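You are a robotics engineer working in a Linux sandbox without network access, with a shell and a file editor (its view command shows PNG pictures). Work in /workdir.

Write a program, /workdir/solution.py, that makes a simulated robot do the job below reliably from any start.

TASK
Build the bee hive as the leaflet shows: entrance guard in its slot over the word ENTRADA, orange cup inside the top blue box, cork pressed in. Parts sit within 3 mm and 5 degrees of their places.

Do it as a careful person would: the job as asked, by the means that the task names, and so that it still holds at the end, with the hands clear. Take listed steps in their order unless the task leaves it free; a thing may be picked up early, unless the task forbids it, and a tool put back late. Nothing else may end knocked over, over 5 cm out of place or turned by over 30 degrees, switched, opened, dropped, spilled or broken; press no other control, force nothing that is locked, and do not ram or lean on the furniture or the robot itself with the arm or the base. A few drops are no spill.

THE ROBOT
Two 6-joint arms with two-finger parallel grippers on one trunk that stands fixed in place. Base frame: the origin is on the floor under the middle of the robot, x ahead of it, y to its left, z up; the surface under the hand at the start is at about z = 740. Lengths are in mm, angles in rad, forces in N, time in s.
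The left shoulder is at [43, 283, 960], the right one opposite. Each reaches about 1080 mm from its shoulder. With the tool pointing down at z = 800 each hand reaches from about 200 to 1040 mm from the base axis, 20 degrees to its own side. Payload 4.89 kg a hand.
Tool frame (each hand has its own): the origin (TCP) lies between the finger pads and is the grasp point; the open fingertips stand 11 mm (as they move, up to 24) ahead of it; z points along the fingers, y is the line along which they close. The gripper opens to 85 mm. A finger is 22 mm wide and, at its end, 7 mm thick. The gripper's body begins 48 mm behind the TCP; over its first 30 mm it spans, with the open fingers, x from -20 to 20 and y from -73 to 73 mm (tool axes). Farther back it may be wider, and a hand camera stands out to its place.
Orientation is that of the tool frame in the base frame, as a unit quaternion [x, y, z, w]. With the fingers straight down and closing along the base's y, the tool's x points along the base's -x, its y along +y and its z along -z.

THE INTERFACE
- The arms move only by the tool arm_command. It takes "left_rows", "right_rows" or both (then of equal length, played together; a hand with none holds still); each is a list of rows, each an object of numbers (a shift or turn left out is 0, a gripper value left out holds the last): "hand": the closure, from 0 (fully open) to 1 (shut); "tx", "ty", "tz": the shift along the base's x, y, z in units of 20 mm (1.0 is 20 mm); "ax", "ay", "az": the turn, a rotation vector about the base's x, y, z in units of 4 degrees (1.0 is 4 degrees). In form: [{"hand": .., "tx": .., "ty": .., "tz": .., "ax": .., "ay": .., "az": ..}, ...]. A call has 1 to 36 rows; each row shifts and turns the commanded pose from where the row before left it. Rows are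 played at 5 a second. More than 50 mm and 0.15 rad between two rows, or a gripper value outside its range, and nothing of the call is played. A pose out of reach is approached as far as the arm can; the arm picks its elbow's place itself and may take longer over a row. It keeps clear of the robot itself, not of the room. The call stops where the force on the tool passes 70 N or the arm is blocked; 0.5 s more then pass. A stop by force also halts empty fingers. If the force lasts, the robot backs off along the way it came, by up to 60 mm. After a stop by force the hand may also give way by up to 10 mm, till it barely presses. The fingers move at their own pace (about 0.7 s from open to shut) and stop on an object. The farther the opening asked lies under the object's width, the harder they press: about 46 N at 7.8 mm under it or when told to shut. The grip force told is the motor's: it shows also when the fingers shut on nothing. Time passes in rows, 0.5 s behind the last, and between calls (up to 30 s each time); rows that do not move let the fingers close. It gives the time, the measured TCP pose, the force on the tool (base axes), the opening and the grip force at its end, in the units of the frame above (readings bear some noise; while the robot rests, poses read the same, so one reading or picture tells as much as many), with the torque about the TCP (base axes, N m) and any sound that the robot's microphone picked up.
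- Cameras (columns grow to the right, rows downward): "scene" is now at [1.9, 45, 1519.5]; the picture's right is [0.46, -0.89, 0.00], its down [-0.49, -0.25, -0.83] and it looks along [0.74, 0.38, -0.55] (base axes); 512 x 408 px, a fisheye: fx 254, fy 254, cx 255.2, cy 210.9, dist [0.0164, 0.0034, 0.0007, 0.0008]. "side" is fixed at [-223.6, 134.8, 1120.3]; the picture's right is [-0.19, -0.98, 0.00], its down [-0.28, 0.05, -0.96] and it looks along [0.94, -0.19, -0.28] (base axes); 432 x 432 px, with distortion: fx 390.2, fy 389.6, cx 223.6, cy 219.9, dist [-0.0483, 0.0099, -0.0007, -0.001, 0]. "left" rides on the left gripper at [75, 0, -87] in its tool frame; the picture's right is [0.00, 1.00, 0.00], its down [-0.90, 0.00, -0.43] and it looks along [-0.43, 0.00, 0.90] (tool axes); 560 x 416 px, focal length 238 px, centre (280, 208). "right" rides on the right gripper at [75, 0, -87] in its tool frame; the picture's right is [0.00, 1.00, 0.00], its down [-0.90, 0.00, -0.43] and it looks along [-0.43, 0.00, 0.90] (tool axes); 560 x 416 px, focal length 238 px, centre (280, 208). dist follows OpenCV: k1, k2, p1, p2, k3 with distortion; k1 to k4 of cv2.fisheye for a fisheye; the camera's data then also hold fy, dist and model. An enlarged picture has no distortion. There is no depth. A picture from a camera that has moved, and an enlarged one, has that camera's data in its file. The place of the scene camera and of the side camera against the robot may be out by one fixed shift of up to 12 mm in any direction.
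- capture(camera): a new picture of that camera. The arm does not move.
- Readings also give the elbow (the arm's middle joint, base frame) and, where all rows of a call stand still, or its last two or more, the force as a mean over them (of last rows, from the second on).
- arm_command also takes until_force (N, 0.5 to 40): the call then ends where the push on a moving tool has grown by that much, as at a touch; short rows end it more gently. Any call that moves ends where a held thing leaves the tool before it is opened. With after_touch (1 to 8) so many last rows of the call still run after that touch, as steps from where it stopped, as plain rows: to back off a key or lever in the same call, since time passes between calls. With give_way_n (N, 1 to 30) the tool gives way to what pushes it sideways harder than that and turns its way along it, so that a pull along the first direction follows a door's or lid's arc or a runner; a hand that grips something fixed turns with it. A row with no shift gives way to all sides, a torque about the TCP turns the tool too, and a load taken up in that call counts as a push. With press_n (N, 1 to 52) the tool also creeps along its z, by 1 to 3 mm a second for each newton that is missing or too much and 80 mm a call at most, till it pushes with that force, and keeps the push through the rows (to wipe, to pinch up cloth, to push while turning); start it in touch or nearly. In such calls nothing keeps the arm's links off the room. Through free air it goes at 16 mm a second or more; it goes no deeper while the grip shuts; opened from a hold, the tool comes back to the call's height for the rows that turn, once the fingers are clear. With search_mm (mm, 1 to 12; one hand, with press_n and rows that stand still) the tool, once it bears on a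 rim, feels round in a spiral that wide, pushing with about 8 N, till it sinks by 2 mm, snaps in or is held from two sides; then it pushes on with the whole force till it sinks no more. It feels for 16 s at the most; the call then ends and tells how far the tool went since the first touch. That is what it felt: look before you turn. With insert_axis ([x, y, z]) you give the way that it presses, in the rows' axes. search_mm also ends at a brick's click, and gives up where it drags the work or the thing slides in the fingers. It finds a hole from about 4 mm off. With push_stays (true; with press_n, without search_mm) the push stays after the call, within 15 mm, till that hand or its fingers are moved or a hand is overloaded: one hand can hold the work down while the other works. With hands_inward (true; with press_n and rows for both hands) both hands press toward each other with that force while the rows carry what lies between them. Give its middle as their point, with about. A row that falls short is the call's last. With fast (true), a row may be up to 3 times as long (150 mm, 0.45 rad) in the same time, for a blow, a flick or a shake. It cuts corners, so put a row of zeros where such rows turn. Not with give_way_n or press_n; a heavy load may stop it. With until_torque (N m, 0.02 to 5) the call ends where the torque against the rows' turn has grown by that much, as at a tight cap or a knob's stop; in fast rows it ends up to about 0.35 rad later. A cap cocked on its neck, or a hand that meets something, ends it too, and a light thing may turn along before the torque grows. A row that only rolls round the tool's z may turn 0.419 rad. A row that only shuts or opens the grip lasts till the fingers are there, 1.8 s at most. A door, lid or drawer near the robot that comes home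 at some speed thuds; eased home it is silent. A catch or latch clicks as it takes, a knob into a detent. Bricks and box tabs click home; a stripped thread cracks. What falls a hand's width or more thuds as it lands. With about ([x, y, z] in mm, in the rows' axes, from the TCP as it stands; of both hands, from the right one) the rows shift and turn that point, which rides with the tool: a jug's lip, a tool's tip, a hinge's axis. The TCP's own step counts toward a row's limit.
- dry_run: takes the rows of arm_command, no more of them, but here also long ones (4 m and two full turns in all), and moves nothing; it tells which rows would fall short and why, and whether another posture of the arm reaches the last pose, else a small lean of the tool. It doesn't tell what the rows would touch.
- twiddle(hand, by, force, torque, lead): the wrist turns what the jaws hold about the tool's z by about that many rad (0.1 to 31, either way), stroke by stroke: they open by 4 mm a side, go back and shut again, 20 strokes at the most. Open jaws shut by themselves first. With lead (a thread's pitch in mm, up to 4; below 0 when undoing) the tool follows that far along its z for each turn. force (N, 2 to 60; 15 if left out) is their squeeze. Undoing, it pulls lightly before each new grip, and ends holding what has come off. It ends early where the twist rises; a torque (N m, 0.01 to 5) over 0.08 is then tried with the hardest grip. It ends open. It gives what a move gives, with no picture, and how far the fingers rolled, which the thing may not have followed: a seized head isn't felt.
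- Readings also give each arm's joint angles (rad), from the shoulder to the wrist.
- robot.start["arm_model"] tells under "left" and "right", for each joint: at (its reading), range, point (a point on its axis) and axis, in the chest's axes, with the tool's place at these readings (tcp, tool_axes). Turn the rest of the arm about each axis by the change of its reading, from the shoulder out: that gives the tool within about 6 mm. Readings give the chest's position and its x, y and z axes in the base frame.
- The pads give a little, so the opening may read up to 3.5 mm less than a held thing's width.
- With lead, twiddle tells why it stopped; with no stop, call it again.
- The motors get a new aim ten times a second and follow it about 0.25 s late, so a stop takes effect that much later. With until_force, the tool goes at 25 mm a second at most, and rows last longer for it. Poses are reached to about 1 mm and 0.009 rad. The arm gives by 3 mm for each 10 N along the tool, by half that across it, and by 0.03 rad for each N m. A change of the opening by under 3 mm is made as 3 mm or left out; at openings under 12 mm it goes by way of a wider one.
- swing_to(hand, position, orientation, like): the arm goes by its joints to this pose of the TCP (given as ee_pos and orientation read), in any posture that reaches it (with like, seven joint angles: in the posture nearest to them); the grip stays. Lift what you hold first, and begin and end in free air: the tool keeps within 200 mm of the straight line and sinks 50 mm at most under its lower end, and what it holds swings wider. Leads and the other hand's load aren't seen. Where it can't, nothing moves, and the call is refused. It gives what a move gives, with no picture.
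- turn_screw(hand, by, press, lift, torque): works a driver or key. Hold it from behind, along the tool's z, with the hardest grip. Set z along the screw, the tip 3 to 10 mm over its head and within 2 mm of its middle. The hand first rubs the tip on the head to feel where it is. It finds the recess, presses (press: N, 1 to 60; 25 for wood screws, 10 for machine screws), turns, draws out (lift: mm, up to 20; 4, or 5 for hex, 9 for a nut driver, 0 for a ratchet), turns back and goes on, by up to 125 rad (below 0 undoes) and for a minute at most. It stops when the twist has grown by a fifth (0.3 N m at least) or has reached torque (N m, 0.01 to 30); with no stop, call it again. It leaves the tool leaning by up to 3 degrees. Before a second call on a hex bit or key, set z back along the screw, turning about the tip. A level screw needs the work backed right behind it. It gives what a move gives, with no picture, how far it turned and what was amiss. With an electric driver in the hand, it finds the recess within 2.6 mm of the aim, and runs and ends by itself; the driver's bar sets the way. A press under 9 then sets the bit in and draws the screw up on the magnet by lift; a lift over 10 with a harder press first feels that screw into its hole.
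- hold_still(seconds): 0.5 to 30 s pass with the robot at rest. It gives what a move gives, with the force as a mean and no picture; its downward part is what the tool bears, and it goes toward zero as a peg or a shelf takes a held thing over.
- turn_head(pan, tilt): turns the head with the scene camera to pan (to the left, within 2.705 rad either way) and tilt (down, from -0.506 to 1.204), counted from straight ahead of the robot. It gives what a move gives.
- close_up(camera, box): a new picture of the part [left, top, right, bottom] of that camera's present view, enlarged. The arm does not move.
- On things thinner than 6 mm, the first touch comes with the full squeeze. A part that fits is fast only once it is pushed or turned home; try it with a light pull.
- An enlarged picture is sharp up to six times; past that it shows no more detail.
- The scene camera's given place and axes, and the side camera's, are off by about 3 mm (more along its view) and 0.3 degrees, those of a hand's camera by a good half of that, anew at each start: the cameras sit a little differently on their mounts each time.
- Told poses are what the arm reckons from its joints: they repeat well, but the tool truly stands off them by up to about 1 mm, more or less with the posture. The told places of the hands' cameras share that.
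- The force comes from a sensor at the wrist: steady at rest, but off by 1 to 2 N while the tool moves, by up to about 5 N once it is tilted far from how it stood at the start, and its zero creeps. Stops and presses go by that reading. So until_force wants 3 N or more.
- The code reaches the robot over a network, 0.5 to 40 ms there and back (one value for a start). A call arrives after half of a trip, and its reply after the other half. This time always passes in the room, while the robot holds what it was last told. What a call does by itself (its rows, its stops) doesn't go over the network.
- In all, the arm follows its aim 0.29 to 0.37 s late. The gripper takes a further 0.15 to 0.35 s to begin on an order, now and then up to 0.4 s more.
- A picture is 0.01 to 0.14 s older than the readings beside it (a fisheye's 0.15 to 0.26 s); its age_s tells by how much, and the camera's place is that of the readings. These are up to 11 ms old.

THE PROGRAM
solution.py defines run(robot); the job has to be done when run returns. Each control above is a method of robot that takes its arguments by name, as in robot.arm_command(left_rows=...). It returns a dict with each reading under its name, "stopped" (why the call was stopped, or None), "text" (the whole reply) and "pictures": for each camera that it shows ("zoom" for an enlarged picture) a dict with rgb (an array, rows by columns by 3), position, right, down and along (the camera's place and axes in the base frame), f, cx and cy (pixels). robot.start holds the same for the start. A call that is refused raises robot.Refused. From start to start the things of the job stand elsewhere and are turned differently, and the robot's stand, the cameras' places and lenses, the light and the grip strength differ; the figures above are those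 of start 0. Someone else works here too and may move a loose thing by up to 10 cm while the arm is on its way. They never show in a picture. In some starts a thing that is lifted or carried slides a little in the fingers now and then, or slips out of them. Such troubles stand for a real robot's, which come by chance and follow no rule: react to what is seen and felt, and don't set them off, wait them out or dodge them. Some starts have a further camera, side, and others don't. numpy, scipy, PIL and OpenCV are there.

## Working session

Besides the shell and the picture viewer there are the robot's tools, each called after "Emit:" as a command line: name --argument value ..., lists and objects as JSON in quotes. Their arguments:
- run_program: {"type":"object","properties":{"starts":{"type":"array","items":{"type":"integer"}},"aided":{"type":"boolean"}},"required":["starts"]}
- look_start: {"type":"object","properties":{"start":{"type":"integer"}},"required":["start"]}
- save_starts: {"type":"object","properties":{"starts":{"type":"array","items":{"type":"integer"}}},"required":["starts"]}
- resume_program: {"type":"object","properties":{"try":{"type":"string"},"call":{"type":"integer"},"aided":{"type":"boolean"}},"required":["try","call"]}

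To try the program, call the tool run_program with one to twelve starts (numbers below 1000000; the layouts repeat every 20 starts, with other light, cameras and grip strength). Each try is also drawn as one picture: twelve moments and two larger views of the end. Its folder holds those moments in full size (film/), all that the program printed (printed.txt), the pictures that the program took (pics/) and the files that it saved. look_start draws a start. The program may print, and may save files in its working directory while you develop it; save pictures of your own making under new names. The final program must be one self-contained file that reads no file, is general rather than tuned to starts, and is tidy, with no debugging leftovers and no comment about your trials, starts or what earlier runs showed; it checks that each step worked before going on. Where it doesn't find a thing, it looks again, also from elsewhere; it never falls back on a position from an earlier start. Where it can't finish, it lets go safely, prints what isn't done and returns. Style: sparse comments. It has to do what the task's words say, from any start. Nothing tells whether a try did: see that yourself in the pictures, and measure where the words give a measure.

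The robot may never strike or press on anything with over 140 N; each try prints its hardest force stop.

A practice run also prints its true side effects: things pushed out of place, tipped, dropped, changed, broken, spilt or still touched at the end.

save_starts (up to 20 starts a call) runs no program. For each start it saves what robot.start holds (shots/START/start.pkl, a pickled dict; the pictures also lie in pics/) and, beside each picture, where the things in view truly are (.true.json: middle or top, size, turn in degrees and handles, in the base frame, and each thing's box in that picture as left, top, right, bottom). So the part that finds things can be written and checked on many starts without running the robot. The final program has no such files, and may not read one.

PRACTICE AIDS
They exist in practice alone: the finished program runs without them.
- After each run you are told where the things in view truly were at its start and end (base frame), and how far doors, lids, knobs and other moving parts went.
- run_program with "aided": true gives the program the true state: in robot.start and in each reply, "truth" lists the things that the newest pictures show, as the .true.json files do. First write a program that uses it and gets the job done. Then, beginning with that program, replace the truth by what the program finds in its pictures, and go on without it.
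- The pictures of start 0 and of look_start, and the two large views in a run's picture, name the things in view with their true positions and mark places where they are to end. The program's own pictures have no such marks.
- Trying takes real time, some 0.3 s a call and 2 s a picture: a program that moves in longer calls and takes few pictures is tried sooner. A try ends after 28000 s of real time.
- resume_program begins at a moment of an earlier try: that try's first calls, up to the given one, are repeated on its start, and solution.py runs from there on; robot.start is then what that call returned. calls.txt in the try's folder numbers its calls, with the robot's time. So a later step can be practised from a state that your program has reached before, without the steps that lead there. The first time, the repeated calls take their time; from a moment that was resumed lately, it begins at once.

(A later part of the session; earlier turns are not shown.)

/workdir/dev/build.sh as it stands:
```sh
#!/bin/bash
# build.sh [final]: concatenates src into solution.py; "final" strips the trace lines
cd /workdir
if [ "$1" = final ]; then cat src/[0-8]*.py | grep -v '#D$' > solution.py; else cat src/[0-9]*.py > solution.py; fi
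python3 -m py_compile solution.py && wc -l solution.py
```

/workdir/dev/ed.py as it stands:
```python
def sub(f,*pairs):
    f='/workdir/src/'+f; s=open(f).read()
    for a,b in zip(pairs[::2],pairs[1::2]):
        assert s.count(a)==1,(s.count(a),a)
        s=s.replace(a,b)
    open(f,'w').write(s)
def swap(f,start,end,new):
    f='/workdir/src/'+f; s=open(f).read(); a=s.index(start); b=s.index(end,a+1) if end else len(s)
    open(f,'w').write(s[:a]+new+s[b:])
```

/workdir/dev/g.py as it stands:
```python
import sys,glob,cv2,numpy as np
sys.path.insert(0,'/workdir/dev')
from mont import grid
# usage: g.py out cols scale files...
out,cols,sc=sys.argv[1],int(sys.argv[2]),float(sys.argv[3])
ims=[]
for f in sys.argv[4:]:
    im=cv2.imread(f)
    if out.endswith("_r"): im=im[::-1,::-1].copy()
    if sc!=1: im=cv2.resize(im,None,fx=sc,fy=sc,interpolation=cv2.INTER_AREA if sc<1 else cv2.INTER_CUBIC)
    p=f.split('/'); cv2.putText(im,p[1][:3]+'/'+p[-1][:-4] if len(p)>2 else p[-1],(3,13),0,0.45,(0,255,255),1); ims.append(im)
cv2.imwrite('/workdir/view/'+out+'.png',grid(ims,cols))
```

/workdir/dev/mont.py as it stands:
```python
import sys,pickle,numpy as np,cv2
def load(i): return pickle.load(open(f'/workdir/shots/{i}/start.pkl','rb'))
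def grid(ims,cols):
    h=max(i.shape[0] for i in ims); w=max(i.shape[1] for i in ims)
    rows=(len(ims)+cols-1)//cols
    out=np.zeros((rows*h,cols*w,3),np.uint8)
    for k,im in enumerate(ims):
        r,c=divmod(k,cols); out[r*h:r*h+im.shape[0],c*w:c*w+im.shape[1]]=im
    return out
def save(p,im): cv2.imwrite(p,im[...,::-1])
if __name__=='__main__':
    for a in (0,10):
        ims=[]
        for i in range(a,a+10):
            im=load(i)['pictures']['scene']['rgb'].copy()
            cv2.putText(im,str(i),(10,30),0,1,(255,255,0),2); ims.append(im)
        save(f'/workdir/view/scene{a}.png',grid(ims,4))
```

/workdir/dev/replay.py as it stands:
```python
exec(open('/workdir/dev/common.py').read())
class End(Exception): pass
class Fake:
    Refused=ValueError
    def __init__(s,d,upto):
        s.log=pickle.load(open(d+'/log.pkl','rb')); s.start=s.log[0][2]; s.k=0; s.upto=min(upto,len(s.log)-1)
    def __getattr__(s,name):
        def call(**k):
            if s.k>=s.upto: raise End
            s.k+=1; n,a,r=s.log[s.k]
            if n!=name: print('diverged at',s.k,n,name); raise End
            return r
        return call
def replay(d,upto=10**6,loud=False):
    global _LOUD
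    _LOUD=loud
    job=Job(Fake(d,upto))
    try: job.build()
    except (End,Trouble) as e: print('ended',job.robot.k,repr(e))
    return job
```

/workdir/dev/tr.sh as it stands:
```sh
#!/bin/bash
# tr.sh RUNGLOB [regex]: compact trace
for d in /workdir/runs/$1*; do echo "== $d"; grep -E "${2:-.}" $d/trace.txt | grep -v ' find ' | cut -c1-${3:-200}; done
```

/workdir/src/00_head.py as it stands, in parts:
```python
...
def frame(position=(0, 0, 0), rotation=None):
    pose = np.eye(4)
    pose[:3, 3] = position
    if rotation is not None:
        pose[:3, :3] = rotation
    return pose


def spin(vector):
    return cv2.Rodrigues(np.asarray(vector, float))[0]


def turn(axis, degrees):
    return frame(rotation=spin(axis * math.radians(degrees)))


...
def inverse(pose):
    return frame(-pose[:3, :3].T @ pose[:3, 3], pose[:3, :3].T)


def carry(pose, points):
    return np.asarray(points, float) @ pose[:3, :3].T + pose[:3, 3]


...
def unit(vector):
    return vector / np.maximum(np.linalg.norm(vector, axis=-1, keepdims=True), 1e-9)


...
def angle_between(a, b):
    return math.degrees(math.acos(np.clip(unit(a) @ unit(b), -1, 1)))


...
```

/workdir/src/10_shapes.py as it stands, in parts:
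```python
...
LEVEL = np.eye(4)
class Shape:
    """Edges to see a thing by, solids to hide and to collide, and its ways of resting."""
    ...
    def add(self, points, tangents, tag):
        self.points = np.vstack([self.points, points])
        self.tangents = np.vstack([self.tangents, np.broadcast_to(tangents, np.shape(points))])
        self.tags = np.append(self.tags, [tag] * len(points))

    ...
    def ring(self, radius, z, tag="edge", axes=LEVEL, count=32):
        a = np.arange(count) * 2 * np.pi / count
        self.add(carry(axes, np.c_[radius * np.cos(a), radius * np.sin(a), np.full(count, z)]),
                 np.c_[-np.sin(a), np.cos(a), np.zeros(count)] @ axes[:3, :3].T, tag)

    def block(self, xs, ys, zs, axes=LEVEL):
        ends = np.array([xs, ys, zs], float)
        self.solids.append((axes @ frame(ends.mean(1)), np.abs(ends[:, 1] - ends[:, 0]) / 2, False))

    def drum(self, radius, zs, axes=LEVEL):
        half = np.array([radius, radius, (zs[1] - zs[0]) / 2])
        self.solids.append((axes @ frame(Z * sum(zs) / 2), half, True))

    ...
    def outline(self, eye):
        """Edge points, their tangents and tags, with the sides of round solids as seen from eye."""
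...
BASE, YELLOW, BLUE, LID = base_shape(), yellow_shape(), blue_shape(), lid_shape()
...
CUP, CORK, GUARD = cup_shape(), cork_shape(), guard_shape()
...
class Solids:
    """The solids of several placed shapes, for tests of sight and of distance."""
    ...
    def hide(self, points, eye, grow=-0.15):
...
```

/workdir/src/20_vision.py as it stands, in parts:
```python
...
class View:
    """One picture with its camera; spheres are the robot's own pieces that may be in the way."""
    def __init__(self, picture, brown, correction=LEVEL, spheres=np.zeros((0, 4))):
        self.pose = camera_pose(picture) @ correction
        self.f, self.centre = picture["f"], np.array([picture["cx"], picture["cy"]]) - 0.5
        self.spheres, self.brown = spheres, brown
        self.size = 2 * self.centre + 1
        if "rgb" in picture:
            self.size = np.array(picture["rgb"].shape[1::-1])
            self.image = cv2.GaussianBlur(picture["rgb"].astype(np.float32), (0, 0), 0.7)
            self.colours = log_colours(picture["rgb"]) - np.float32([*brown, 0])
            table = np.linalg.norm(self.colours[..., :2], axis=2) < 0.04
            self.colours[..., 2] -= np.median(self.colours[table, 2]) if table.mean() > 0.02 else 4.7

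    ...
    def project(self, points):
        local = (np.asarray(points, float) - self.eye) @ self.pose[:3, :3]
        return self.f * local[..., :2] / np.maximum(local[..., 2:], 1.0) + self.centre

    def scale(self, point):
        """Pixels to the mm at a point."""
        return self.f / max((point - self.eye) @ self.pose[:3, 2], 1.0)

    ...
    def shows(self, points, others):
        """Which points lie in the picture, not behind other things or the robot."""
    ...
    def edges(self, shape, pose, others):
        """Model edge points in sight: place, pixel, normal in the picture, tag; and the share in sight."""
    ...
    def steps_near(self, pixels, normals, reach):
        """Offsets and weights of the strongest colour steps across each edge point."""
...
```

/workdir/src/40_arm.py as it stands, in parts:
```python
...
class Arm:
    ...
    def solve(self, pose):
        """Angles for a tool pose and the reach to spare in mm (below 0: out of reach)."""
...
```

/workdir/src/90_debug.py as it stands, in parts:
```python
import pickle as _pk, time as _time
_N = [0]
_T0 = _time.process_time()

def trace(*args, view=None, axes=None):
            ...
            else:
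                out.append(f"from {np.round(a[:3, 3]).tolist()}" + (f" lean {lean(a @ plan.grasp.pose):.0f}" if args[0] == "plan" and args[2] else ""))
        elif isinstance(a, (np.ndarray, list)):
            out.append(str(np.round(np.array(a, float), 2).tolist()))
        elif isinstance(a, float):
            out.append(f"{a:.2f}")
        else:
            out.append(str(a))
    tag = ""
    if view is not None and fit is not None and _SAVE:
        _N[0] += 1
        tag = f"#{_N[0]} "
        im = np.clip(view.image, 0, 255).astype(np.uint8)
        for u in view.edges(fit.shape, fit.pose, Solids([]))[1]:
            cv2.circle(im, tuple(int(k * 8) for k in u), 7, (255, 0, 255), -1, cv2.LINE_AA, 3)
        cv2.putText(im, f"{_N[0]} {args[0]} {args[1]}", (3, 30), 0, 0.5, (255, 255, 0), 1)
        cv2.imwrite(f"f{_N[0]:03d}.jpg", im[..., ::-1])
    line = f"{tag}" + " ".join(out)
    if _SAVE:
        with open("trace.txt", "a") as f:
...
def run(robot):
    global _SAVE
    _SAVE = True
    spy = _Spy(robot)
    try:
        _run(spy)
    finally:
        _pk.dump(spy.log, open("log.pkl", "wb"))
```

```bash
cd /workdir && python3 -c "
import json;d=json.load(open('/workdir/shots/4/pics/000_scene.true.json'))
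for t in d['things']: print(t['name'],t['size'])"; dev/tr.sh 012_start43 'cup|lower' | tail -12 | cut -c1-170; R=runs/012_start43; python3 dev/g.py a 3 0.9 $R/f068.jpg $R/f070.jpg $R/f071.jpg $R/f075.jpg $R/f076.jpg $R/f077.jpg
```

```text
entrance guard [40.0, 20.0, 44.0]
brood box [124.0, 132.0, 52.0]
upper brood box [124.0, 124.0, 52.0]
honey super [124.0, 124.0, 42.0]
honey super [124.0, 124.0, 42.0]
feeder cup [36.0, 36.0, 26.0]
hive lid [128.0, 128.0, 40.0]
vent cork [24.0, 24.0, 28.0]
parts block [70.0, 110.0, 17.0]
c199 45s plan cup [left cost 0.9 later None drop 0.0 place lean 0 cam 134 at [836.0, 59.0, 894.0]] from [677.0, 386.0, 740.0] lean 0
c203 45s #57 spot cup [[677.3, 384.7, 739.6] yaw -0.8 tilt 0.1 e0.93 c0.85 s1.00 m30] d[0.1, -0.9, -0.0] w[0.0, -0.0, -0.9]
c206 45s #58 between cup [[677.4, 384.7, 739.5] yaw -1.3 tilt 0.1 e0.98 c0.79 s1.00 m38] d[0.1, 0.0, -0.1] w[0.0, -0.0, -0.4]
c209 45s #59 held cup [[678.0, 383.8, 759.0] yaw -1.2 tilt 0.5 e0.89 c0.79 s0.97 m30] d[-0.2, -0.9, 0.2] w[-0.3, -0.4, 0.0]
c214 46s #60 held cup [[836.0, 58.9, 906.0] yaw -60.6 tilt 0.1 e0.95 c0.84 s0.96 m34] d[0.0, -0.1, 0.1] w[0.2, 0.2, -0.0]
c216 46s lower [-0.26, 0.07, -0.35] [-0.6, -0.7, 1.5] [0.09, -0.11, 0.02]
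c219 46s #62 check cup [[835.0, 59.3, 894.5] yaw -60.6 tilt 0.3 e0.96 c0.79 s0.81 m33] d[-0.2, 0.1, -0.2] w[0.2, -0.0, 30.0]
c244 47s lower [0.38, -0.14, -0.01] [-0.1, 1.2, 0.2] [-0.16, -0.05, -0.03]
c267 49s lower [-0.11, -0.02, 7.04] [0.4, -0.6, 1.7] [0.08, 0.04, 0.01]
c274 49s lower [-0.11, 0.31, -2.31] [0.1, 0.0, 2.6] [0.02, 0.03, 0.01]
c298 51s lower [-19.1, 10.94, 0.43] [-0.4, -0.1, 0.1] [0.01, -0.06, 0.0]
c306 51s lower [0.49, -0.19, -4.01] [0.1, 0.0, 1.3] [-0.01, -0.01, 0.01]
```

View /workdir/view/a.png

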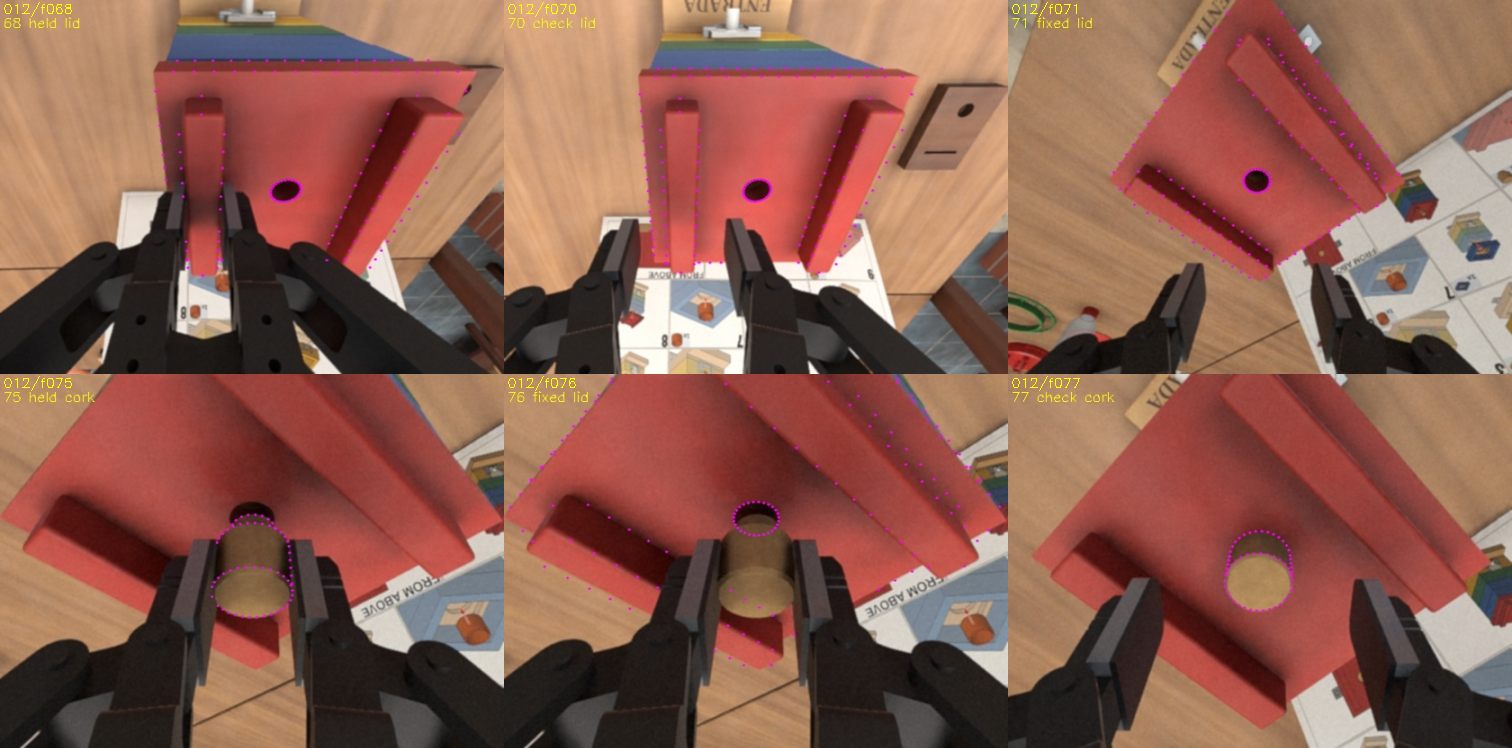

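```bash
cd /workdir && cat dev/common.py | head -20; cat >> src/90_debug.py <<'E'
E
python3 - <<'E'
exec(open('/workdir/dev/ed.py').read())
sub('90_debug.py','''    tag = ""
''','''    tag = ""
    if view is not None and fit is not None:
        _VIEWS.append((args[0], fit.shape.name, view, fit.pose))
''','_N = [0]\n','_N, _VIEWS = [0], []\n',
'''        _pk.dump(spy.log, open("log.pkl", "wb"))''','''        _pk.dump(spy.log, open("log.pkl", "wb"))
        _pk.dump([(a, b, dict(pose=v.pose, f=v.f, centre=v.centre, spheres=v.spheres, brown=v.brown, rgb=v.rgb, tool=getattr(v, "tool", None)), p)
                  for a, b, v, p in _VIEWS], open("views.pkl", "wb"))''')
sub('20_vision.py','''            self.size = np.array(picture["rgb"].shape[1::-1])
''','''            self.size = np.array(picture["rgb"].shape[1::-1])
            self.rgb = picture["rgb"]  #D
''')
E
dev/build.sh; cat > /tmp/r1.py <<'E'
exec(open('/workdir/dev/replay.py').read())
job=replay('/workdir/runs/012_start43',upto=290)
pickle.dump([(a, b, dict(pose=v.pose, f=v.f, centre=v.centre, spheres=v.spheres, brown=v.brown, rgb=v.rgb, tool=getattr(v, "tool", None)), p) for a, b, v, p in _VIEWS], open("/workdir/runs/012_start43/views.pkl", "wb"))
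ims=[]
for a,b,v,p in _VIEWS:
    if b=='cork':
        c=v.project(carry(p,CORK.middle)); r=v.scale(p[:3,3])*24
        M=np.array([[2*r/380,0,c[0]-r],[0,2*r/380,c[1]-r]])
        im=cv2.warpAffine(v.rgb,M,(380,380),flags=cv2.INTER_CUBIC|cv2.WARP_INVERSE_MAP)
        for u in v.edges(CORK,p,Solids([]))[1]:
            cv2.circle(im,tuple(int(k*8) for k in (u-c+r)*380/2/r),8,(255,0,255),-1,cv2.LINE_AA,3)
        cv2.putText(im,a,(3,15),0,.5,(255,255,0),1); ims.append(im[...,::-1])
from mont import grid
cv2.imwrite('/workdir/view/a.png',grid(ims[:8],4))
E
time python3 /tmp/r1.py
```

```text
import sys,glob,pickle,json,time
sys.path.insert(0,'/workdir/dev')
for _f in sorted(glob.glob('/workdir/src/[0-9]*.py')): exec(compile(open(_f).read(),_f,'exec'))
from tri import loadpic
from mont import grid,save
TS={'entrance guard':GUARD,'brood box':YELLOW,'upper brood box':GREEN,'honey super':BLUE,'feeder cup':CUP,'hive lid':LID,'vent cork':CORK,'parts block':BLOCK,'leaflet':LEAFLET}
def true_pose(t):
    s=TS[t['name']]; c=np.array(t['centre']); R=turn(Z,t['yaw'])
    if s is GUARD: return frame(c)@R@turn(X,t['tilt'])@frame((0,8,-22))
    if s is YELLOW: return frame(c)@R@frame((0,4,-26))
    return frame(c)@R@turn(X,t['tilt'])@frame(-s.middle)
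def draw(view,fits,others=None):
    im=np.clip(view.image,0,255).astype(np.uint8).copy()
    for f in fits:
        s,P=(f.shape,f.pose) if hasattr(f,'pose') else f
        _,px,_,_,_=view.edges(s,P,others or Solids([]))
        for u in px: cv2.circle(im,tuple(int(a*8) for a in u),7,(0,255,255),-1,cv2.LINE_AA,3)
    return im
1830 solution.py
yellow box: in its place
guard: in its place
green box: in its place
blue box: in its place
blue box: in its place
cup: in its place
lid: in its place
ended 290 End()
real	0m44.864s
user	0m44.336s
sys	0m1.113s
```

View /workdir/view/a.png

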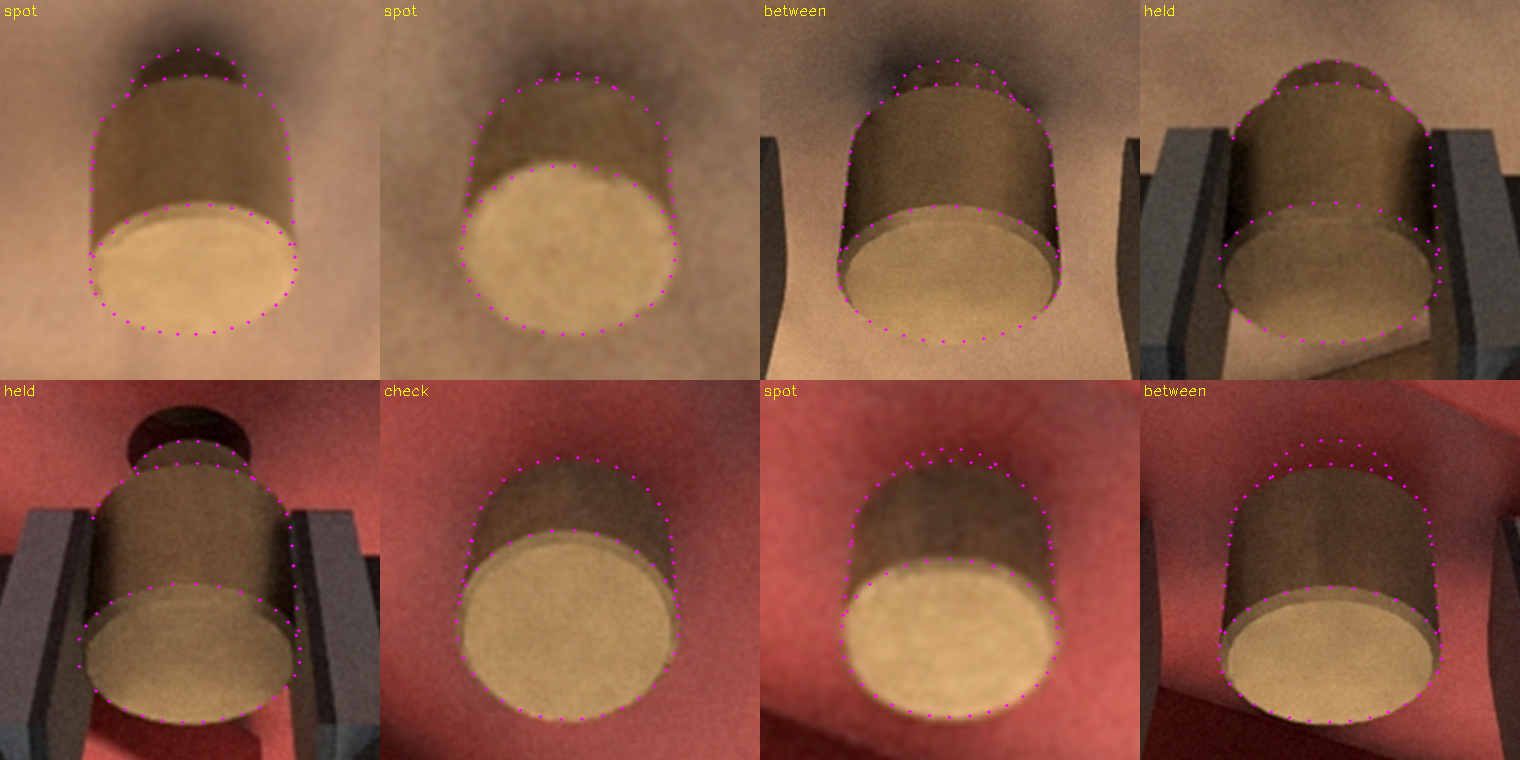

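```bash
cd /workdir && cat >> dev/common.py <<'E'
def load_views(d):
    out=[]
    for a,b,v,p in pickle.load(open(d+'/views.pkl','rb')):
        P=v['pose']; pic=dict(rgb=v['rgb'],f=v['f'],cx=v['centre'][0]+.5,cy=v['centre'][1]+.5,position=P[:3,3],right=P[:3,0],down=P[:3,1],along=P[:3,2])
        w=View(pic,v['brown'],spheres=v['spheres']); w.tool=v['tool']; out.append((a,b,w,p))
    return out
def chip(v,shape,p,size=380,text='',rad=None,others=None):
    c=v.project(carry(p,shape.middle)); r=v.scale(carry(p,shape.middle))*(rad or 1.3*shape.radius)
    M=np.array([[2*r/size,0,c[0]-r],[0,2*r/size,c[1]-r]])
    im=cv2.warpAffine(v.rgb,M,(size,size),flags=cv2.INTER_CUBIC|cv2.WARP_INVERSE_MAP)
    for u in v.edges(shape,p,others or Solids([]))[1]:
        cv2.circle(im,tuple(int(k*8) for k in (u-c+r)*size/2/r),8,(255,0,255),-1,cv2.LINE_AA,3)
    cv2.putText(im,text,(3,15),0,.5,(255,255,0),1); return im[...,::-1]
def fit_dims(make,dims,groups,sig=1.0,zfix=None,iters=6):
    """groups: list of (pose,[views],slack6,others)"""
    names=list(dims); x=np.array([dims[k] for k in names],float); x0=x.copy(); poses=[g[0] for g in groups]; tot=np.zeros((len(groups),6))
    for it in range(iters):
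        s=make(**dict(zip(names,x))); alts=[make(**dict(zip(names,x+0.02*np.eye(len(x))[i]))) for i in range(len(x))]
        n=len(x)+6*len(groups); H=np.zeros((n,n)); b=np.zeros(n); rs=[]
        for gi,(g,P) in enumerate(zip(groups,poses)):
            for v in g[1]:
                eye=carry(inverse(P),v.eye); pts,tan,tags=s.outline(eye)
                ok=~Solids([(s,LEVEL)]).hide(pts,eye); W=carry(P,pts); ok&=v.shows(W,g[3])
                px=v.project(W[ok]); nr=unit(v.project(W[ok]+0.1*tan[ok]@P[:3,:3].T)-px)[:,::-1]*[1,-1]
                sc=v.scale(P[:3,3]); wd=max(1.0,sc*(0.8 if it<2 else 0.4))
                off,wt=v.steps_near(px,nr,2*wd+1); tr=wt*np.exp(-(off/wd)**2/2); m=tr.sum(1)+1e-9; r=(tr*off).sum(1)/m; w=m/(m+.25)/max(0.7,.2*sc)**2
                J=np.zeros((ok.sum(),n))
                for i,a in enumerate(alts): J[:,i]=((v.project(carry(P,a.outline(eye)[0][ok]))-px)*nr).sum(1)/0.02
                for i in range(6):
                    D=frame(0.02*np.eye(3)[i]) if i<3 else turn(np.eye(3)[i-3],0.02)
                    J[:,len(x)+6*gi+i]=((v.project(carry(P@D,pts[ok]))-px)*nr).sum(1)/0.02
                H+=(J.T*w)@J; b+=(J.T*w)@r; rs.append(np.sqrt(np.average(r**2,weights=w))/sc)
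        pr=np.r_[np.full(len(x),sig),np.concatenate([g[2] for g in groups])]**-2.
        d=np.linalg.solve(H+np.diag(pr),b-pr*np.r_[x-x0,tot.ravel()]); x+=d[:len(x)]; tot+=d[len(x):].reshape(-1,6)
        poses=[P@frame(e[:3],spin(np.radians(e[3:]))) for P,e in zip(poses,d[len(x):].reshape(-1,6))]
    sd=np.sqrt(np.diag(np.linalg.inv(H+np.diag(pr))))
    print({k:(round(a,2),round(c,2)) for k,a,c in zip(names,x.tolist(),sd.tolist())}); print('rms',np.round(rs,2))
    for P in poses: print(np.round(P[:3,3],2),round(angle_between(P[:3,2],Z),2))
    return make(**dict(zip(names,x))),poses
E
cat > /tmp/r2.py <<'E'
exec(open('/workdir/dev/common.py').read())
V=load_views('/workdir/runs/012_start43')
L=[v for v in V if v[1]=='lid']; print([(v[0],np.round(v[3][:3,3],1).tolist()) for v in L])
def lid(p,pz,pb,c0,c1,cl,ct,f0,f1,fl,h):
    s=Shape('lid',8,40)
    def rect(xs,ys,z,n=12):
        cs=[(xs[0],ys[0],z),(xs[1],ys[0],z),(xs[1],ys[1],z),(xs[0],ys[1],z)]
        for a,b in zip(cs,cs[1:]+cs[:1]):
            a,b=np.array(a,float),np.array(b,float); k=n if np.linalg.norm(a-b)>40 else 3
            s.add(np.linspace(a,b,k+2)[1:-1],unit(b-a),'edge')
    rect((-p,p),(-p,p),pz); rect((-p,p),(-p,p),pb); s.block((-p,p),(-p,p),(pb,pz)); s.ring(h,23,count=28)
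    for k in (-1,1):
        rect((k*c0,k*c1),(-cl,cl),ct); rect((k*f0,k*f1),(-fl,fl),23); s.block((k*max(c0,f0),k*min(c1,f1)),(-min(cl,fl),min(cl,fl)),(23,ct))
    return s
N=Solids([])
g=[(L[i][3],[L[i][2]],[3,3,.3 if L[i][0] in('spot','between','check','fixed') else 2,1,1,1],N) for i in range(len(L)) if L[i][0]!='x'][:8]
g=[(frame(np.r_[a[:2,3],740 if abs(a[2,3]-740)<2 else 925 if abs(a[2,3]-925)<2 else a[2,3]],a[:3,:3]),b,c,d) for a,b,c,d in g]
s,P=fit_dims(lid,dict(p=63.7,pz=23,pb=7,c0=36.8,c1=53,cl=53,ct=39.7,f0=37,f1=53,fl=53,h=8),g)
C=[v for v in V if v[1]=='cork']
def cork(r,z0,z1,rt,zt,rs,zs):
    s=Shape('cork',3,28); s.ring(r,z0); s.ring(r,z1); s.ring(rt,zt); s.ring(rs,zs,count=20); s.drum(r,(z0,z1)); s.drum(rt,(z1,zt)); s.drum(rs,(zs,z0)); return s
lidp=P[-1]
g=[(frame(np.r_[C[2][3][:2,3],740]),[C[1][2],C[2][2]],[2,2,.2,.1,.1,1],N),(C[3][3],[C[3][2]],[1,1,.7,2,2,1],N),(C[4][3],[C[4][2]],[1,1,.7,2,2,1],N),
   (frame((835.5,58.5,938)),[C[5][2],C[6][2],C[7][2]],[2,2,2,.3,.3,1],Solids([(LID,lidp)]))]
c,Pc=fit_dims(cork,dict(r=12,z0=9.5,z1=27,rt=11,zt=28,rs=7.5,zs=0.2),g,0.7)
ims=[chip(v,c,p,380,rad=24,others=gg[3]) for gg,p in zip(g,Pc) for v in gg[1]]+[chip(L[5][2],s,P[5],380,rad=80)]
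cv2.imwrite('/workdir/view/a.png',grid(ims[:8],4))
E
python3 /tmp/r2.py
```

```text
[('spot', [895.9, -363.2, 740.0]), ('spot', [895.9, -363.1, 740.4]), ('between', [896.1, -363.1, 740.0]), ('held', [894.7, -363.6, 758.3]), ('held', [835.5, 61.9, 938.0]), ('held', [835.9, 60.9, 937.6]), ('check', [836.4, 60.4, 924.9]), ('fixed', [835.3, 58.6, 925.0]), ('fixed', [834.5, 59.8, 925.5])]
{'p': (63.61, 0.07), 'pz': (22.92, 0.09), 'pb': (8.09, 0.19), 'c0': (36.33, 0.06), 'c1': (51.28, 0.07), 'cl': (53.19, 0.08), 'ct': (39.95, 0.07), 'f0': (36.62, 0.07), 'f1': (51.57, 0.14), 'fl': (53.08, 0.08), 'h': (7.88, 0.03)}
rms [0.32 0.24 0.22 0.21 0.21 0.25 0.21 0.3 ]
[ 895.8  -363.26  739.67] 0.34
[ 895.87 -362.97  740.22] 0.18
[ 895.92 -362.88  740.01] 0.21
[ 895.28 -363.01  758.92] 0.34
[835.32  61.58 937.96] 1.27
[835.66  60.54 937.7 ] 0.48
[836.24  60.14 924.96] 0.22
[835.29  58.65 924.99] 0.56
{'r': (11.93, 0.02), 'z0': (9.23, 0.22), 'z1': (26.51, 0.19), 'rt': (11.09, 0.02), 'zt': (27.75, 0.19), 'rs': (7.73, 0.12), 'zs': (0.81, 0.27)}
rms [0.56 0.09 0.15 0.12 0.2  0.4  0.11]
[656.88  90.09 740.02] 0.06
[657.97  89.23 759.27] 0.41
[835.06  59.74 953.08] 1.44
[836.37  57.27 937.54] 0.11
```

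View /workdir/view/a.png

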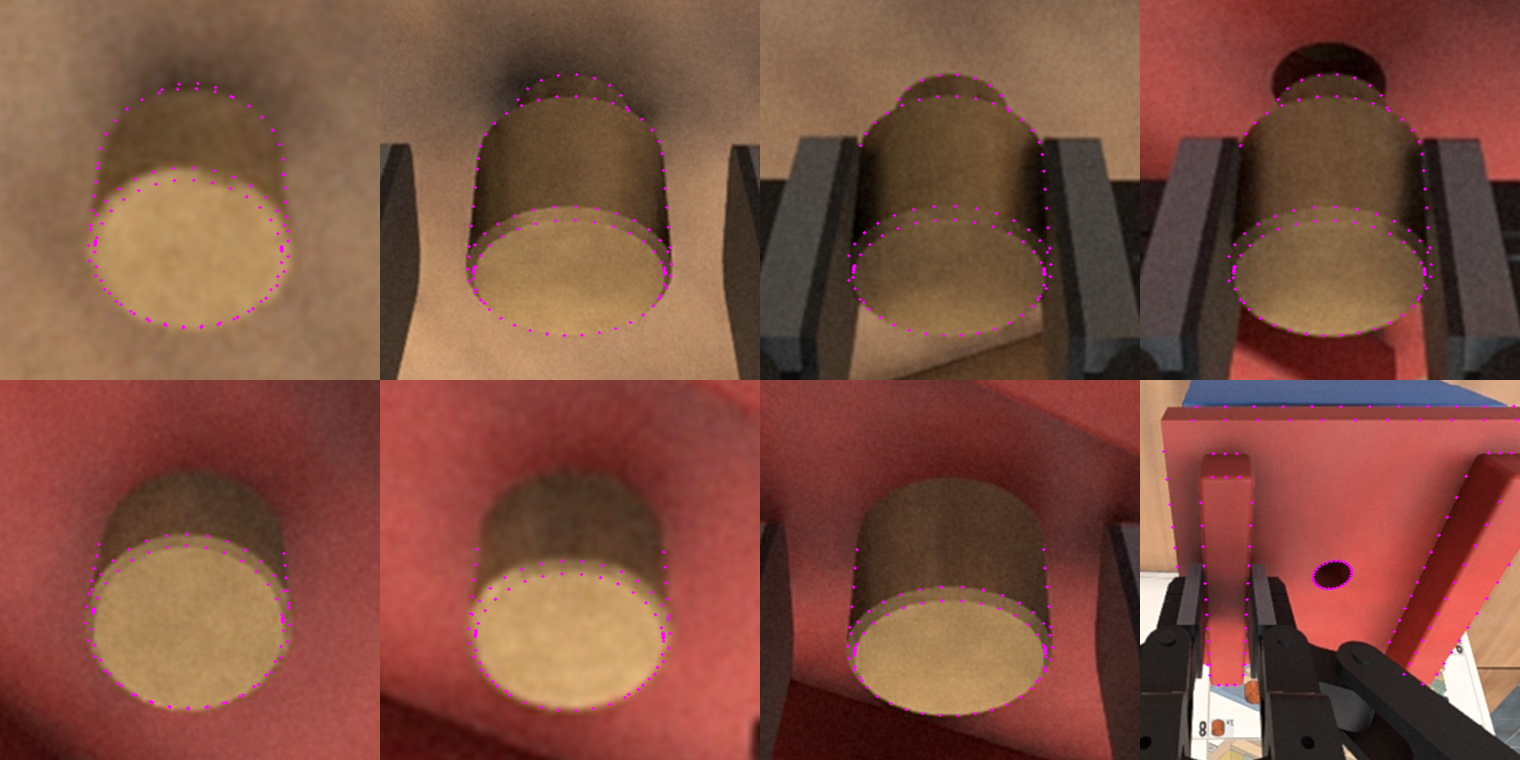

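```bash
cd /workdir && R=runs/012_start40; python3 dev/g.py a 3 0.9 $R/f018.jpg $R/f019.jpg $R/f021.jpg $R/f025.jpg $R/f027.jpg $R/f028.jpg;  dev/tr.sh 012_start41 | tail -12 | cut -c1-190;  dev/tr.sh 012_start42 | tail -n +12 | grep -v 'parts block'| cut -c1-190
```

```text
c144 35s grip 17.30 33.10 [-0.4, -0.1, 0.9]
c146 35s #43 held blue box [[671.3, -289.7, 758.9] yaw -9.5 tilt 0.1 e0.92 c0.96 s0.76 m61] d[-0.2, 0.3, -0.3] w[-0.1, 0.0, 0.1]
c151 36s #44 held blue box [[784.6, -42.1, 902.0] yaw -89.8 tilt 0.3 e0.89 c0.97 s0.76 m56] d[-0.1, -0.0, 0.0] w[0.1, 0.1, -0.0]
c153 36s lower [-0.29, 0.29, -0.29] [-0.4, 0.3, 1.3] [-0.1, -0.08, 0.03]
c156 36s #45 check blue box [[784.8, -40.8, 889.0] yaw -90.3 tilt 0.2 e0.94 c0.98 s0.82 m71] d[0.1, 0.2, -0.4] w[0.0, 0.2, -0.2]
c156 36s plan cup [right cost 0.8 later None drop 0.0 place lean 0 cam -135 at [785.0, -41.0, 894.0]] from [656.0, -450.0, 740.0] lean 0
c160 36s #46 spot cup [[655.2, -450.1, 739.6] yaw -60.0 tilt 0.0 e0.91 c0.85 s1.00 m29] d[-0.6, -0.2, -0.4] w[-0.0, -0.0, 0.0]
c163 36s #47 between cup [[655.3, -450.0, 739.8] yaw -60.1 tilt 0.1 e0.99 c0.76 s1.00 m39] d[0.1, 0.2, 0.2] w[-0.0, -0.0, -0.1]
c164 36s grip 35.60 18.40 [0.1, 0.7, 1.1]
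c166 36s #48 held cup [[656.3, -450.5, 760.1] yaw -60.1 tilt 0.7 e0.95 c0.80 s1.00 m36] d[-0.3, 0.3, 0.3] w[0.1, -0.6, -0.0]
c168 36s STOP right stopped in row 15 (right hand): the held thing left the tool; the commanded pose is now the measured one [-0.3, 0.7, 1.0] [800.3, -160.7, 968.9] 335.40
c171 38s #49 held cup [[683.8, -269.8, 815.4] yaw -45.4 tilt 5.5 e0.23 c0.05 s0.97 m-100] d[3.7, 0.1, -3.4] w[-0.0, -5.6, -0.0]
c26 31s plan guard None from [952.0, 141.0, 769.0]
c26 31s plan cup [left cost 0.9 later None drop 0.0 place lean 0 cam 135 at [786.0, 9.0, 894.0]] from [625.0, 6.0, 740.0] lean 0
c26 31s plan cork [right cost 1.1 later None drop 0.0 place lean 15 cam -135 at [786.0, 9.0, 938.0]] from [636.0, 61.0, 740.0] lean 15
c26 33s plan yellow box [left cost 1.4 later 1.5599061254425883 drop 0.0 place lean 0 cam -120 at [628.0, 337.0, 740.0]] from [863.0, 178.0, 740.0] lean 0
c30 33s #9 spot yellow box [[889.8, 171.1, 739.7] yaw -100.2 tilt 0.1 e0.98 c0.81 s0.85 m66 r0] d[26.5, -7.2, -0.3] w[0.0, 0.0, -0.5]
c30 33s #10 spot cork [[629.1, 58.3, 739.5] yaw -0.0 tilt 0.0 e0.98 c0.51 s0.92 m18] d[-6.5, -2.4, -0.5] w[-0.0, 0.0, -0.0]
c30 35s plan yellow box [left cost 3.7 later 0.570820960363395 drop 0.0 place lean 0 cam 150 at [628.0, 337.0, 740.0]] from [890.0, 171.0, 740.0] lean 0
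c34 35s #11 spot yellow box [[890.4, 170.9, 739.4] yaw -100.1 tilt 0.0 e0.94 c0.98 s0.90 m79 r18] d[0.6, -0.1, -0.2] w[-0.0, -0.0, 0.1]
c37 35s #13 between yellow box [[890.3, 171.1, 739.6] yaw -100.1 tilt 0.0 e0.90 c0.99 s0.81 m63 r19] d[-0.1, 0.2, 0.1] w[-0.0, -0.0, 0.0]
c38 35s grip 17.20 61.70 [0.1, 0.1, 0.4]
c40 35s #14 held yellow box [[890.4, 170.5, 759.7] yaw -100.0 tilt 0.1 e0.88 c0.96 s0.81 m63 r17] d[0.3, -0.5, -0.0] w[0.1, -0.0, 0.4]
c45 36s #15 held yellow box [[628.4, 336.0, 812.1] yaw -120.2 tilt 0.2 e0.90 c0.94 s0.81 m64 r20] d[-0.1, -0.1, 0.0] w[-0.0, 0.0, -0.0]
c52 36s #16 held yellow box [[718.6, 427.6, 812.0] yaw -60.1 tilt 0.3 e0.90 c0.93 s0.81 m65 r22] d[-0.0, 0.0, -0.3] w[0.2, -0.2, -0.1]
c54 36s lower [0.08, -0.53, 0.33] [0.0, 0.0, -0.1] [-0.03, 0.0, -0.03]
c56 36s plan yellow box [left cost 0.9 later None drop 0.0 place lean 12 cam -90 at [786.0, 9.0, 764.0]] from [718.0, 427.0, 740.0] lean 12
c60 36s #17 fixed base [[785.3, 10.3, 740.2] yaw -90.2 tilt 0.2 e0.93 c0.80 s1.00 m68] d[-0.5, 1.5, 0.3] w[-0.0, -0.2, 0.2]
c65 36s #18 spot yellow box [[718.3, 427.4, 739.6] yaw -60.1 tilt 0.0 e0.98 c0.92 s0.84 m69 r12] d[0.0, 0.5, -0.4] w[-0.0, -0.0, -0.1]
c68 36s #19 between yellow box [[718.3, 427.6, 739.8] yaw -60.1 tilt 0.0 e0.95 c0.91 s0.75 m60 r10] d[0.0, 0.2, 0.3] w[0.0, -0.0, -0.1]
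c69 36s grip 16.80 61.40 [-0.9, 0.2, 1.4]
c71 36s #20 held yellow box [[718.5, 427.2, 759.2] yaw -60.2 tilt 0.2 e0.94 c0.96 s0.69 m52 r5] d[0.0, -0.3, 0.2] w[0.0, -0.1, 0.0]
c76 37s #21 held yellow box [[784.8, 11.4, 777.3] yaw -90.0 tilt 0.1 e0.92 c0.97 s0.69 m50 r7] d[0.1, 0.0, 0.0] w[-0.1, -0.0, -0.0]
c78 37s lower [-0.2, -0.1, 0.86] [-0.3, -0.2, 1.2] [0.2, 0.21, 0.06]
c81 37s #22 check yellow box [[784.5, 10.8, 764.9] yaw -90.2 tilt 0.1 e0.96 c0.87 s0.85 m67 r14] d[-0.5, -0.6, 0.7] w[-0.3, 0.1, -0.0]
c81 37s plan cork [left cost 0.9 later None drop 0.0 place lean 0 cam 135 at [785.0, 10.0, 939.0]] from [629.0, 58.0, 740.0] lean 0
c81 37s plan guard None from [952.0, 141.0, 769.0]
c81 37s plan guard None from [952.0, 141.0, 769.0]
c81 38s plan guard None from [952.0, 141.0, 769.0]
```

View /workdir/view/a.png

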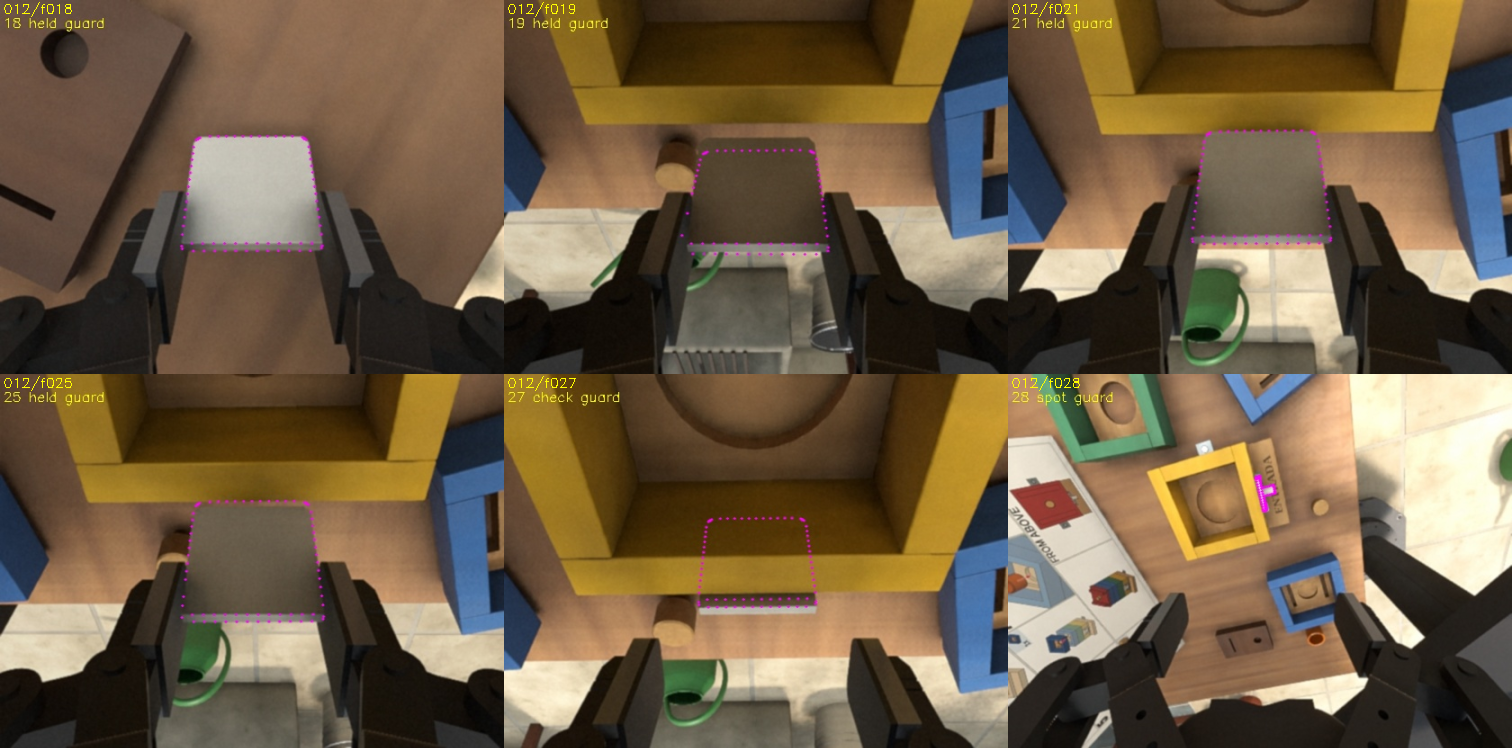

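```bash
cd /workdir && cat > dev/calls.py <<'E'
import pickle,sys,glob,numpy as np
log=pickle.load(open(glob.glob('/workdir/runs/'+sys.argv[1]+'*')[0]+'/log.pkl','rb'))
for k in range(int(sys.argv[2]),min(len(log),int(sys.argv[3])+1)):
    n,a,r=log[k]
    h='left' if 'left_rows' in a else 'right' if 'right_rows' in a else None
    if not h: print(k,n,a.get('camera','')); continue
    rows=a[h+'_rows']; s=np.round([20*sum(x.get(t,0) for x in rows) for t in('tx','ty','tz')],1).tolist()
    print(k,h[0],len(rows),s,{x:y for x,y in a.items() if 'rows' not in x},'t',r['time'],r[h+'_ee_pos'],'F',r[h+'_ft_force'],'gap',r[h+'_finger_gap'],r[h+'_grip_force'],(r['stopped'] or '')[:70].replace('stopped in ',''),[l for l in r['text'].split('\n') if 'heard' in l] or '')
E
python3 dev/calls.py 012_start42 43 48; python3 dev/calls.py 012_start43 266 276; dev/tr.sh 012_start41 'held|STOP' | cut -c1-170;  dev/tr.sh 012_start43 'held|STOP' | cut -c1-170 | awk '{print $1,$5,$(NF-5),$(NF-4),$(NF-3),$(NF-2),$(NF-1),$NF}' | tr '\n' ';'
```

```text
43 l 4 [0.2, -0.7, -159.7] {} t 123.1 [656.3, 382.2, 864.1] F [-0.1, 0.3, -1.6] gap 16.8 61.5  
44 capture left
45 close_up left
46 l 17 [-0.1, 0.9, -65.5] {'until_force': 4} t 126.1 [656.2, 382.6, 825.6] F [0.2, 0.3, -1.0] gap 16.8 61.9 row 12 (left hand): the force on the tool changed by as muc 
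47 l 6 [0.0, 0.0, 62.0] {} t 128.0 [656.2, 383.2, 887.6] F [0.1, 0.2, -2.1] gap 16.8 61.3  
48 l 3 [0.0, 0.0, 100.0] {} t 129.3 [656.2, 383.5, 987.6] F [0.0, 0.3, -1.8] gap 16.8 61.7  
266 l 2 [-0.7, 0.9, -1.7] {} t 503.4 [831.8, 64.0, 989.0] F [0.4, -0.1, 0.0] gap 24.1 48.2  
267 l 13 [0.0, 0.0, -16.0] {'until_force': 6.0} t 505.7 [831.7, 64.0, 984.0] F [0.4, -0.6, 1.7] gap 24.1 48.5 row 9 (left hand): the force on the tool changed by as much 
268 l 5 [0.0, 0.0, 0.0] {'press_n': 25, 'search_mm': 3, 'insert_axis': [0, 0, -1]} t 512.6 [833.4, 61.0, 975.2] F [-0.8, 1.1, 3.7] gap 24.1 48.7 row 5 (left hand): it sank and bears again, or is held from 
269 l 3 [0, 0, 0] {} t 514.3 [833.6, 61.0, 974.2] F [0.1, 0.8, 0.5] gap 39.2 0.0  
270 l 5 [0.0, 0.0, 35.3] {} t 515.9 [834.1, 61.3, 1009.6] F [0.6, 0.3, -0.3] gap 39.2 0.1  
271 l 10 [0.4, -1.4, 10.9] {} t 518.7 [834.6, 59.8, 1020.3] F [0.1, 0.1, -0.1] gap 39.2 0.1  
272 l 3 [0, 0, 0] {} t 520.6 [834.6, 59.8, 1020.4] F [0.6, -0.5, 0.0] gap 0.0 35.8  
273 l 5 [-0.1, 0.1, -19.9] {'until_force': 6} t 522.3 [834.3, 60.1, 1001.0] F [-0.3, -0.1, 0.8] gap 0.0 36.2  
274 l 10 [0.2, -0.2, -12.5] {'until_force': 4} t 524.9 [834.4, 60.2, 990.2] F [0.1, 0.0, 2.6] gap 0.0 39.6  
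275 l 20 [0.0, 0.0, 0.0] {'press_n': 50} t 529.6 [834.0, 60.2, 988.3] F [-5.9, 3.6, 50.7] gap 0.0 40.3  ['heard: snap']
276 l 8 [0.5, -0.3, 39.2] {} t 531.9 [835.2, 59.6, 997.2] F [-0.2, 0.1, -0.3] gap 0.0 36.0  
== /workdir/runs/012_start41
c34 31s #11 held cup [[914.9, -42.9, 759.6] yaw -0.0 tilt 0.9 e0.95 c0.72 s0.99 m35] d[-1.0, 0.3, 1.0] w[0.0, -0.8, -0.0]
c38 31s #12 held cup [[655.4, -450.9, 813.0] yaw -60.0 tilt 0.1 e0.93 c0.76 s0.99 m34] d[0.0, -0.0, -0.0] w[0.3, 0.1, -0.1]
c54 32s #17 held yellow box [[865.2, 123.8, 758.8] yaw -90.0 tilt 0.1 e0.90 c0.83 s0.83 m63 r16] d[0.0, -0.3, 0.1] w[0.2, 0.0, 0.1]
c59 32s #18 held yellow box [[784.5, -41.6, 777.4] yaw -89.9 tilt 0.3 e0.87 c0.79 s0.83 m65 r15] d[-0.1, -0.0, 0.1] w[0.1, -0.1, -0.1]
c74 32s #23 held guard [[680.6, 307.1, 758.5] yaw -93.4 tilt 36.0 e0.89 c0.97 s1.00 m34] d[-0.8, -0.2, 1.1] w[0.2, 1.7, -0.3]
c79 32s #24 held guard [[720.2, -41.6, 822.1] yaw -90.2 tilt 0.3 e0.85 c0.96 s1.00 m31] d[0.5, 0.0, -0.4] w[0.0, -0.0, 0.2]
c97 33s #30 held green box [[877.7, -176.7, 759.4] yaw 168.1 tilt 0.2 e0.91 c0.94 s0.78 m50] d[0.3, 0.1, -0.3] w[0.2, 0.1, 0.5]
c102 33s #31 held green box [[784.6, -40.3, 823.8] yaw 89.8 tilt 0.1 e0.89 c0.95 s0.77 m50] d[-0.0, -0.1, 0.1] w[-0.0, 0.0, -0.1]
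c121 34s #37 held blue box [[676.7, 134.0, 759.0] yaw 29.0 tilt 0.1 e0.89 c0.99 s0.79 m59] d[-0.2, -0.4, 0.1] w[0.1, -0.1, -0.0]
c127 34s #38 held blue box [[785.4, -41.2, 868.1] yaw 90.1 tilt 0.3 e0.88 c0.99 s0.79 m54] d[-0.0, 0.0, -0.1] w[0.2, 0.2, 0.1]
c146 35s #43 held blue box [[671.3, -289.7, 758.9] yaw -9.5 tilt 0.1 e0.92 c0.96 s0.76 m61] d[-0.2, 0.3, -0.3] w[-0.1, 0.0, 0.1]
c151 36s #44 held blue box [[784.6, -42.1, 902.0] yaw -89.8 tilt 0.3 e0.89 c0.97 s0.76 m56] d[-0.1, -0.0, 0.0] w[0.1, 0.1, -0.0]
c166 36s #48 held cup [[656.3, -450.5, 760.1] yaw -60.1 tilt 0.7 e0.95 c0.80 s1.00 m36] d[-0.3, 0.3, 0.3] w[0.1, -0.6, -0.0]
c168 36s STOP right stopped in row 15 (right hand): the held thing left the tool; the commanded pose is now the measured one [-0.3, 0.7, 1.0] [800.3, -160.7, 968.9] 335.4
c171 38s #49 held cup [[683.8, -269.8, 815.4] yaw -45.4 tilt 5.5 e0.23 c0.05 s0.97 m-100] d[3.7, 0.1, -3.4] w[-0.0, -5.6, -0.0]awk: cmd. line:1: (FILENAME=- FNR=1) fatal: attempt to access field -3
```

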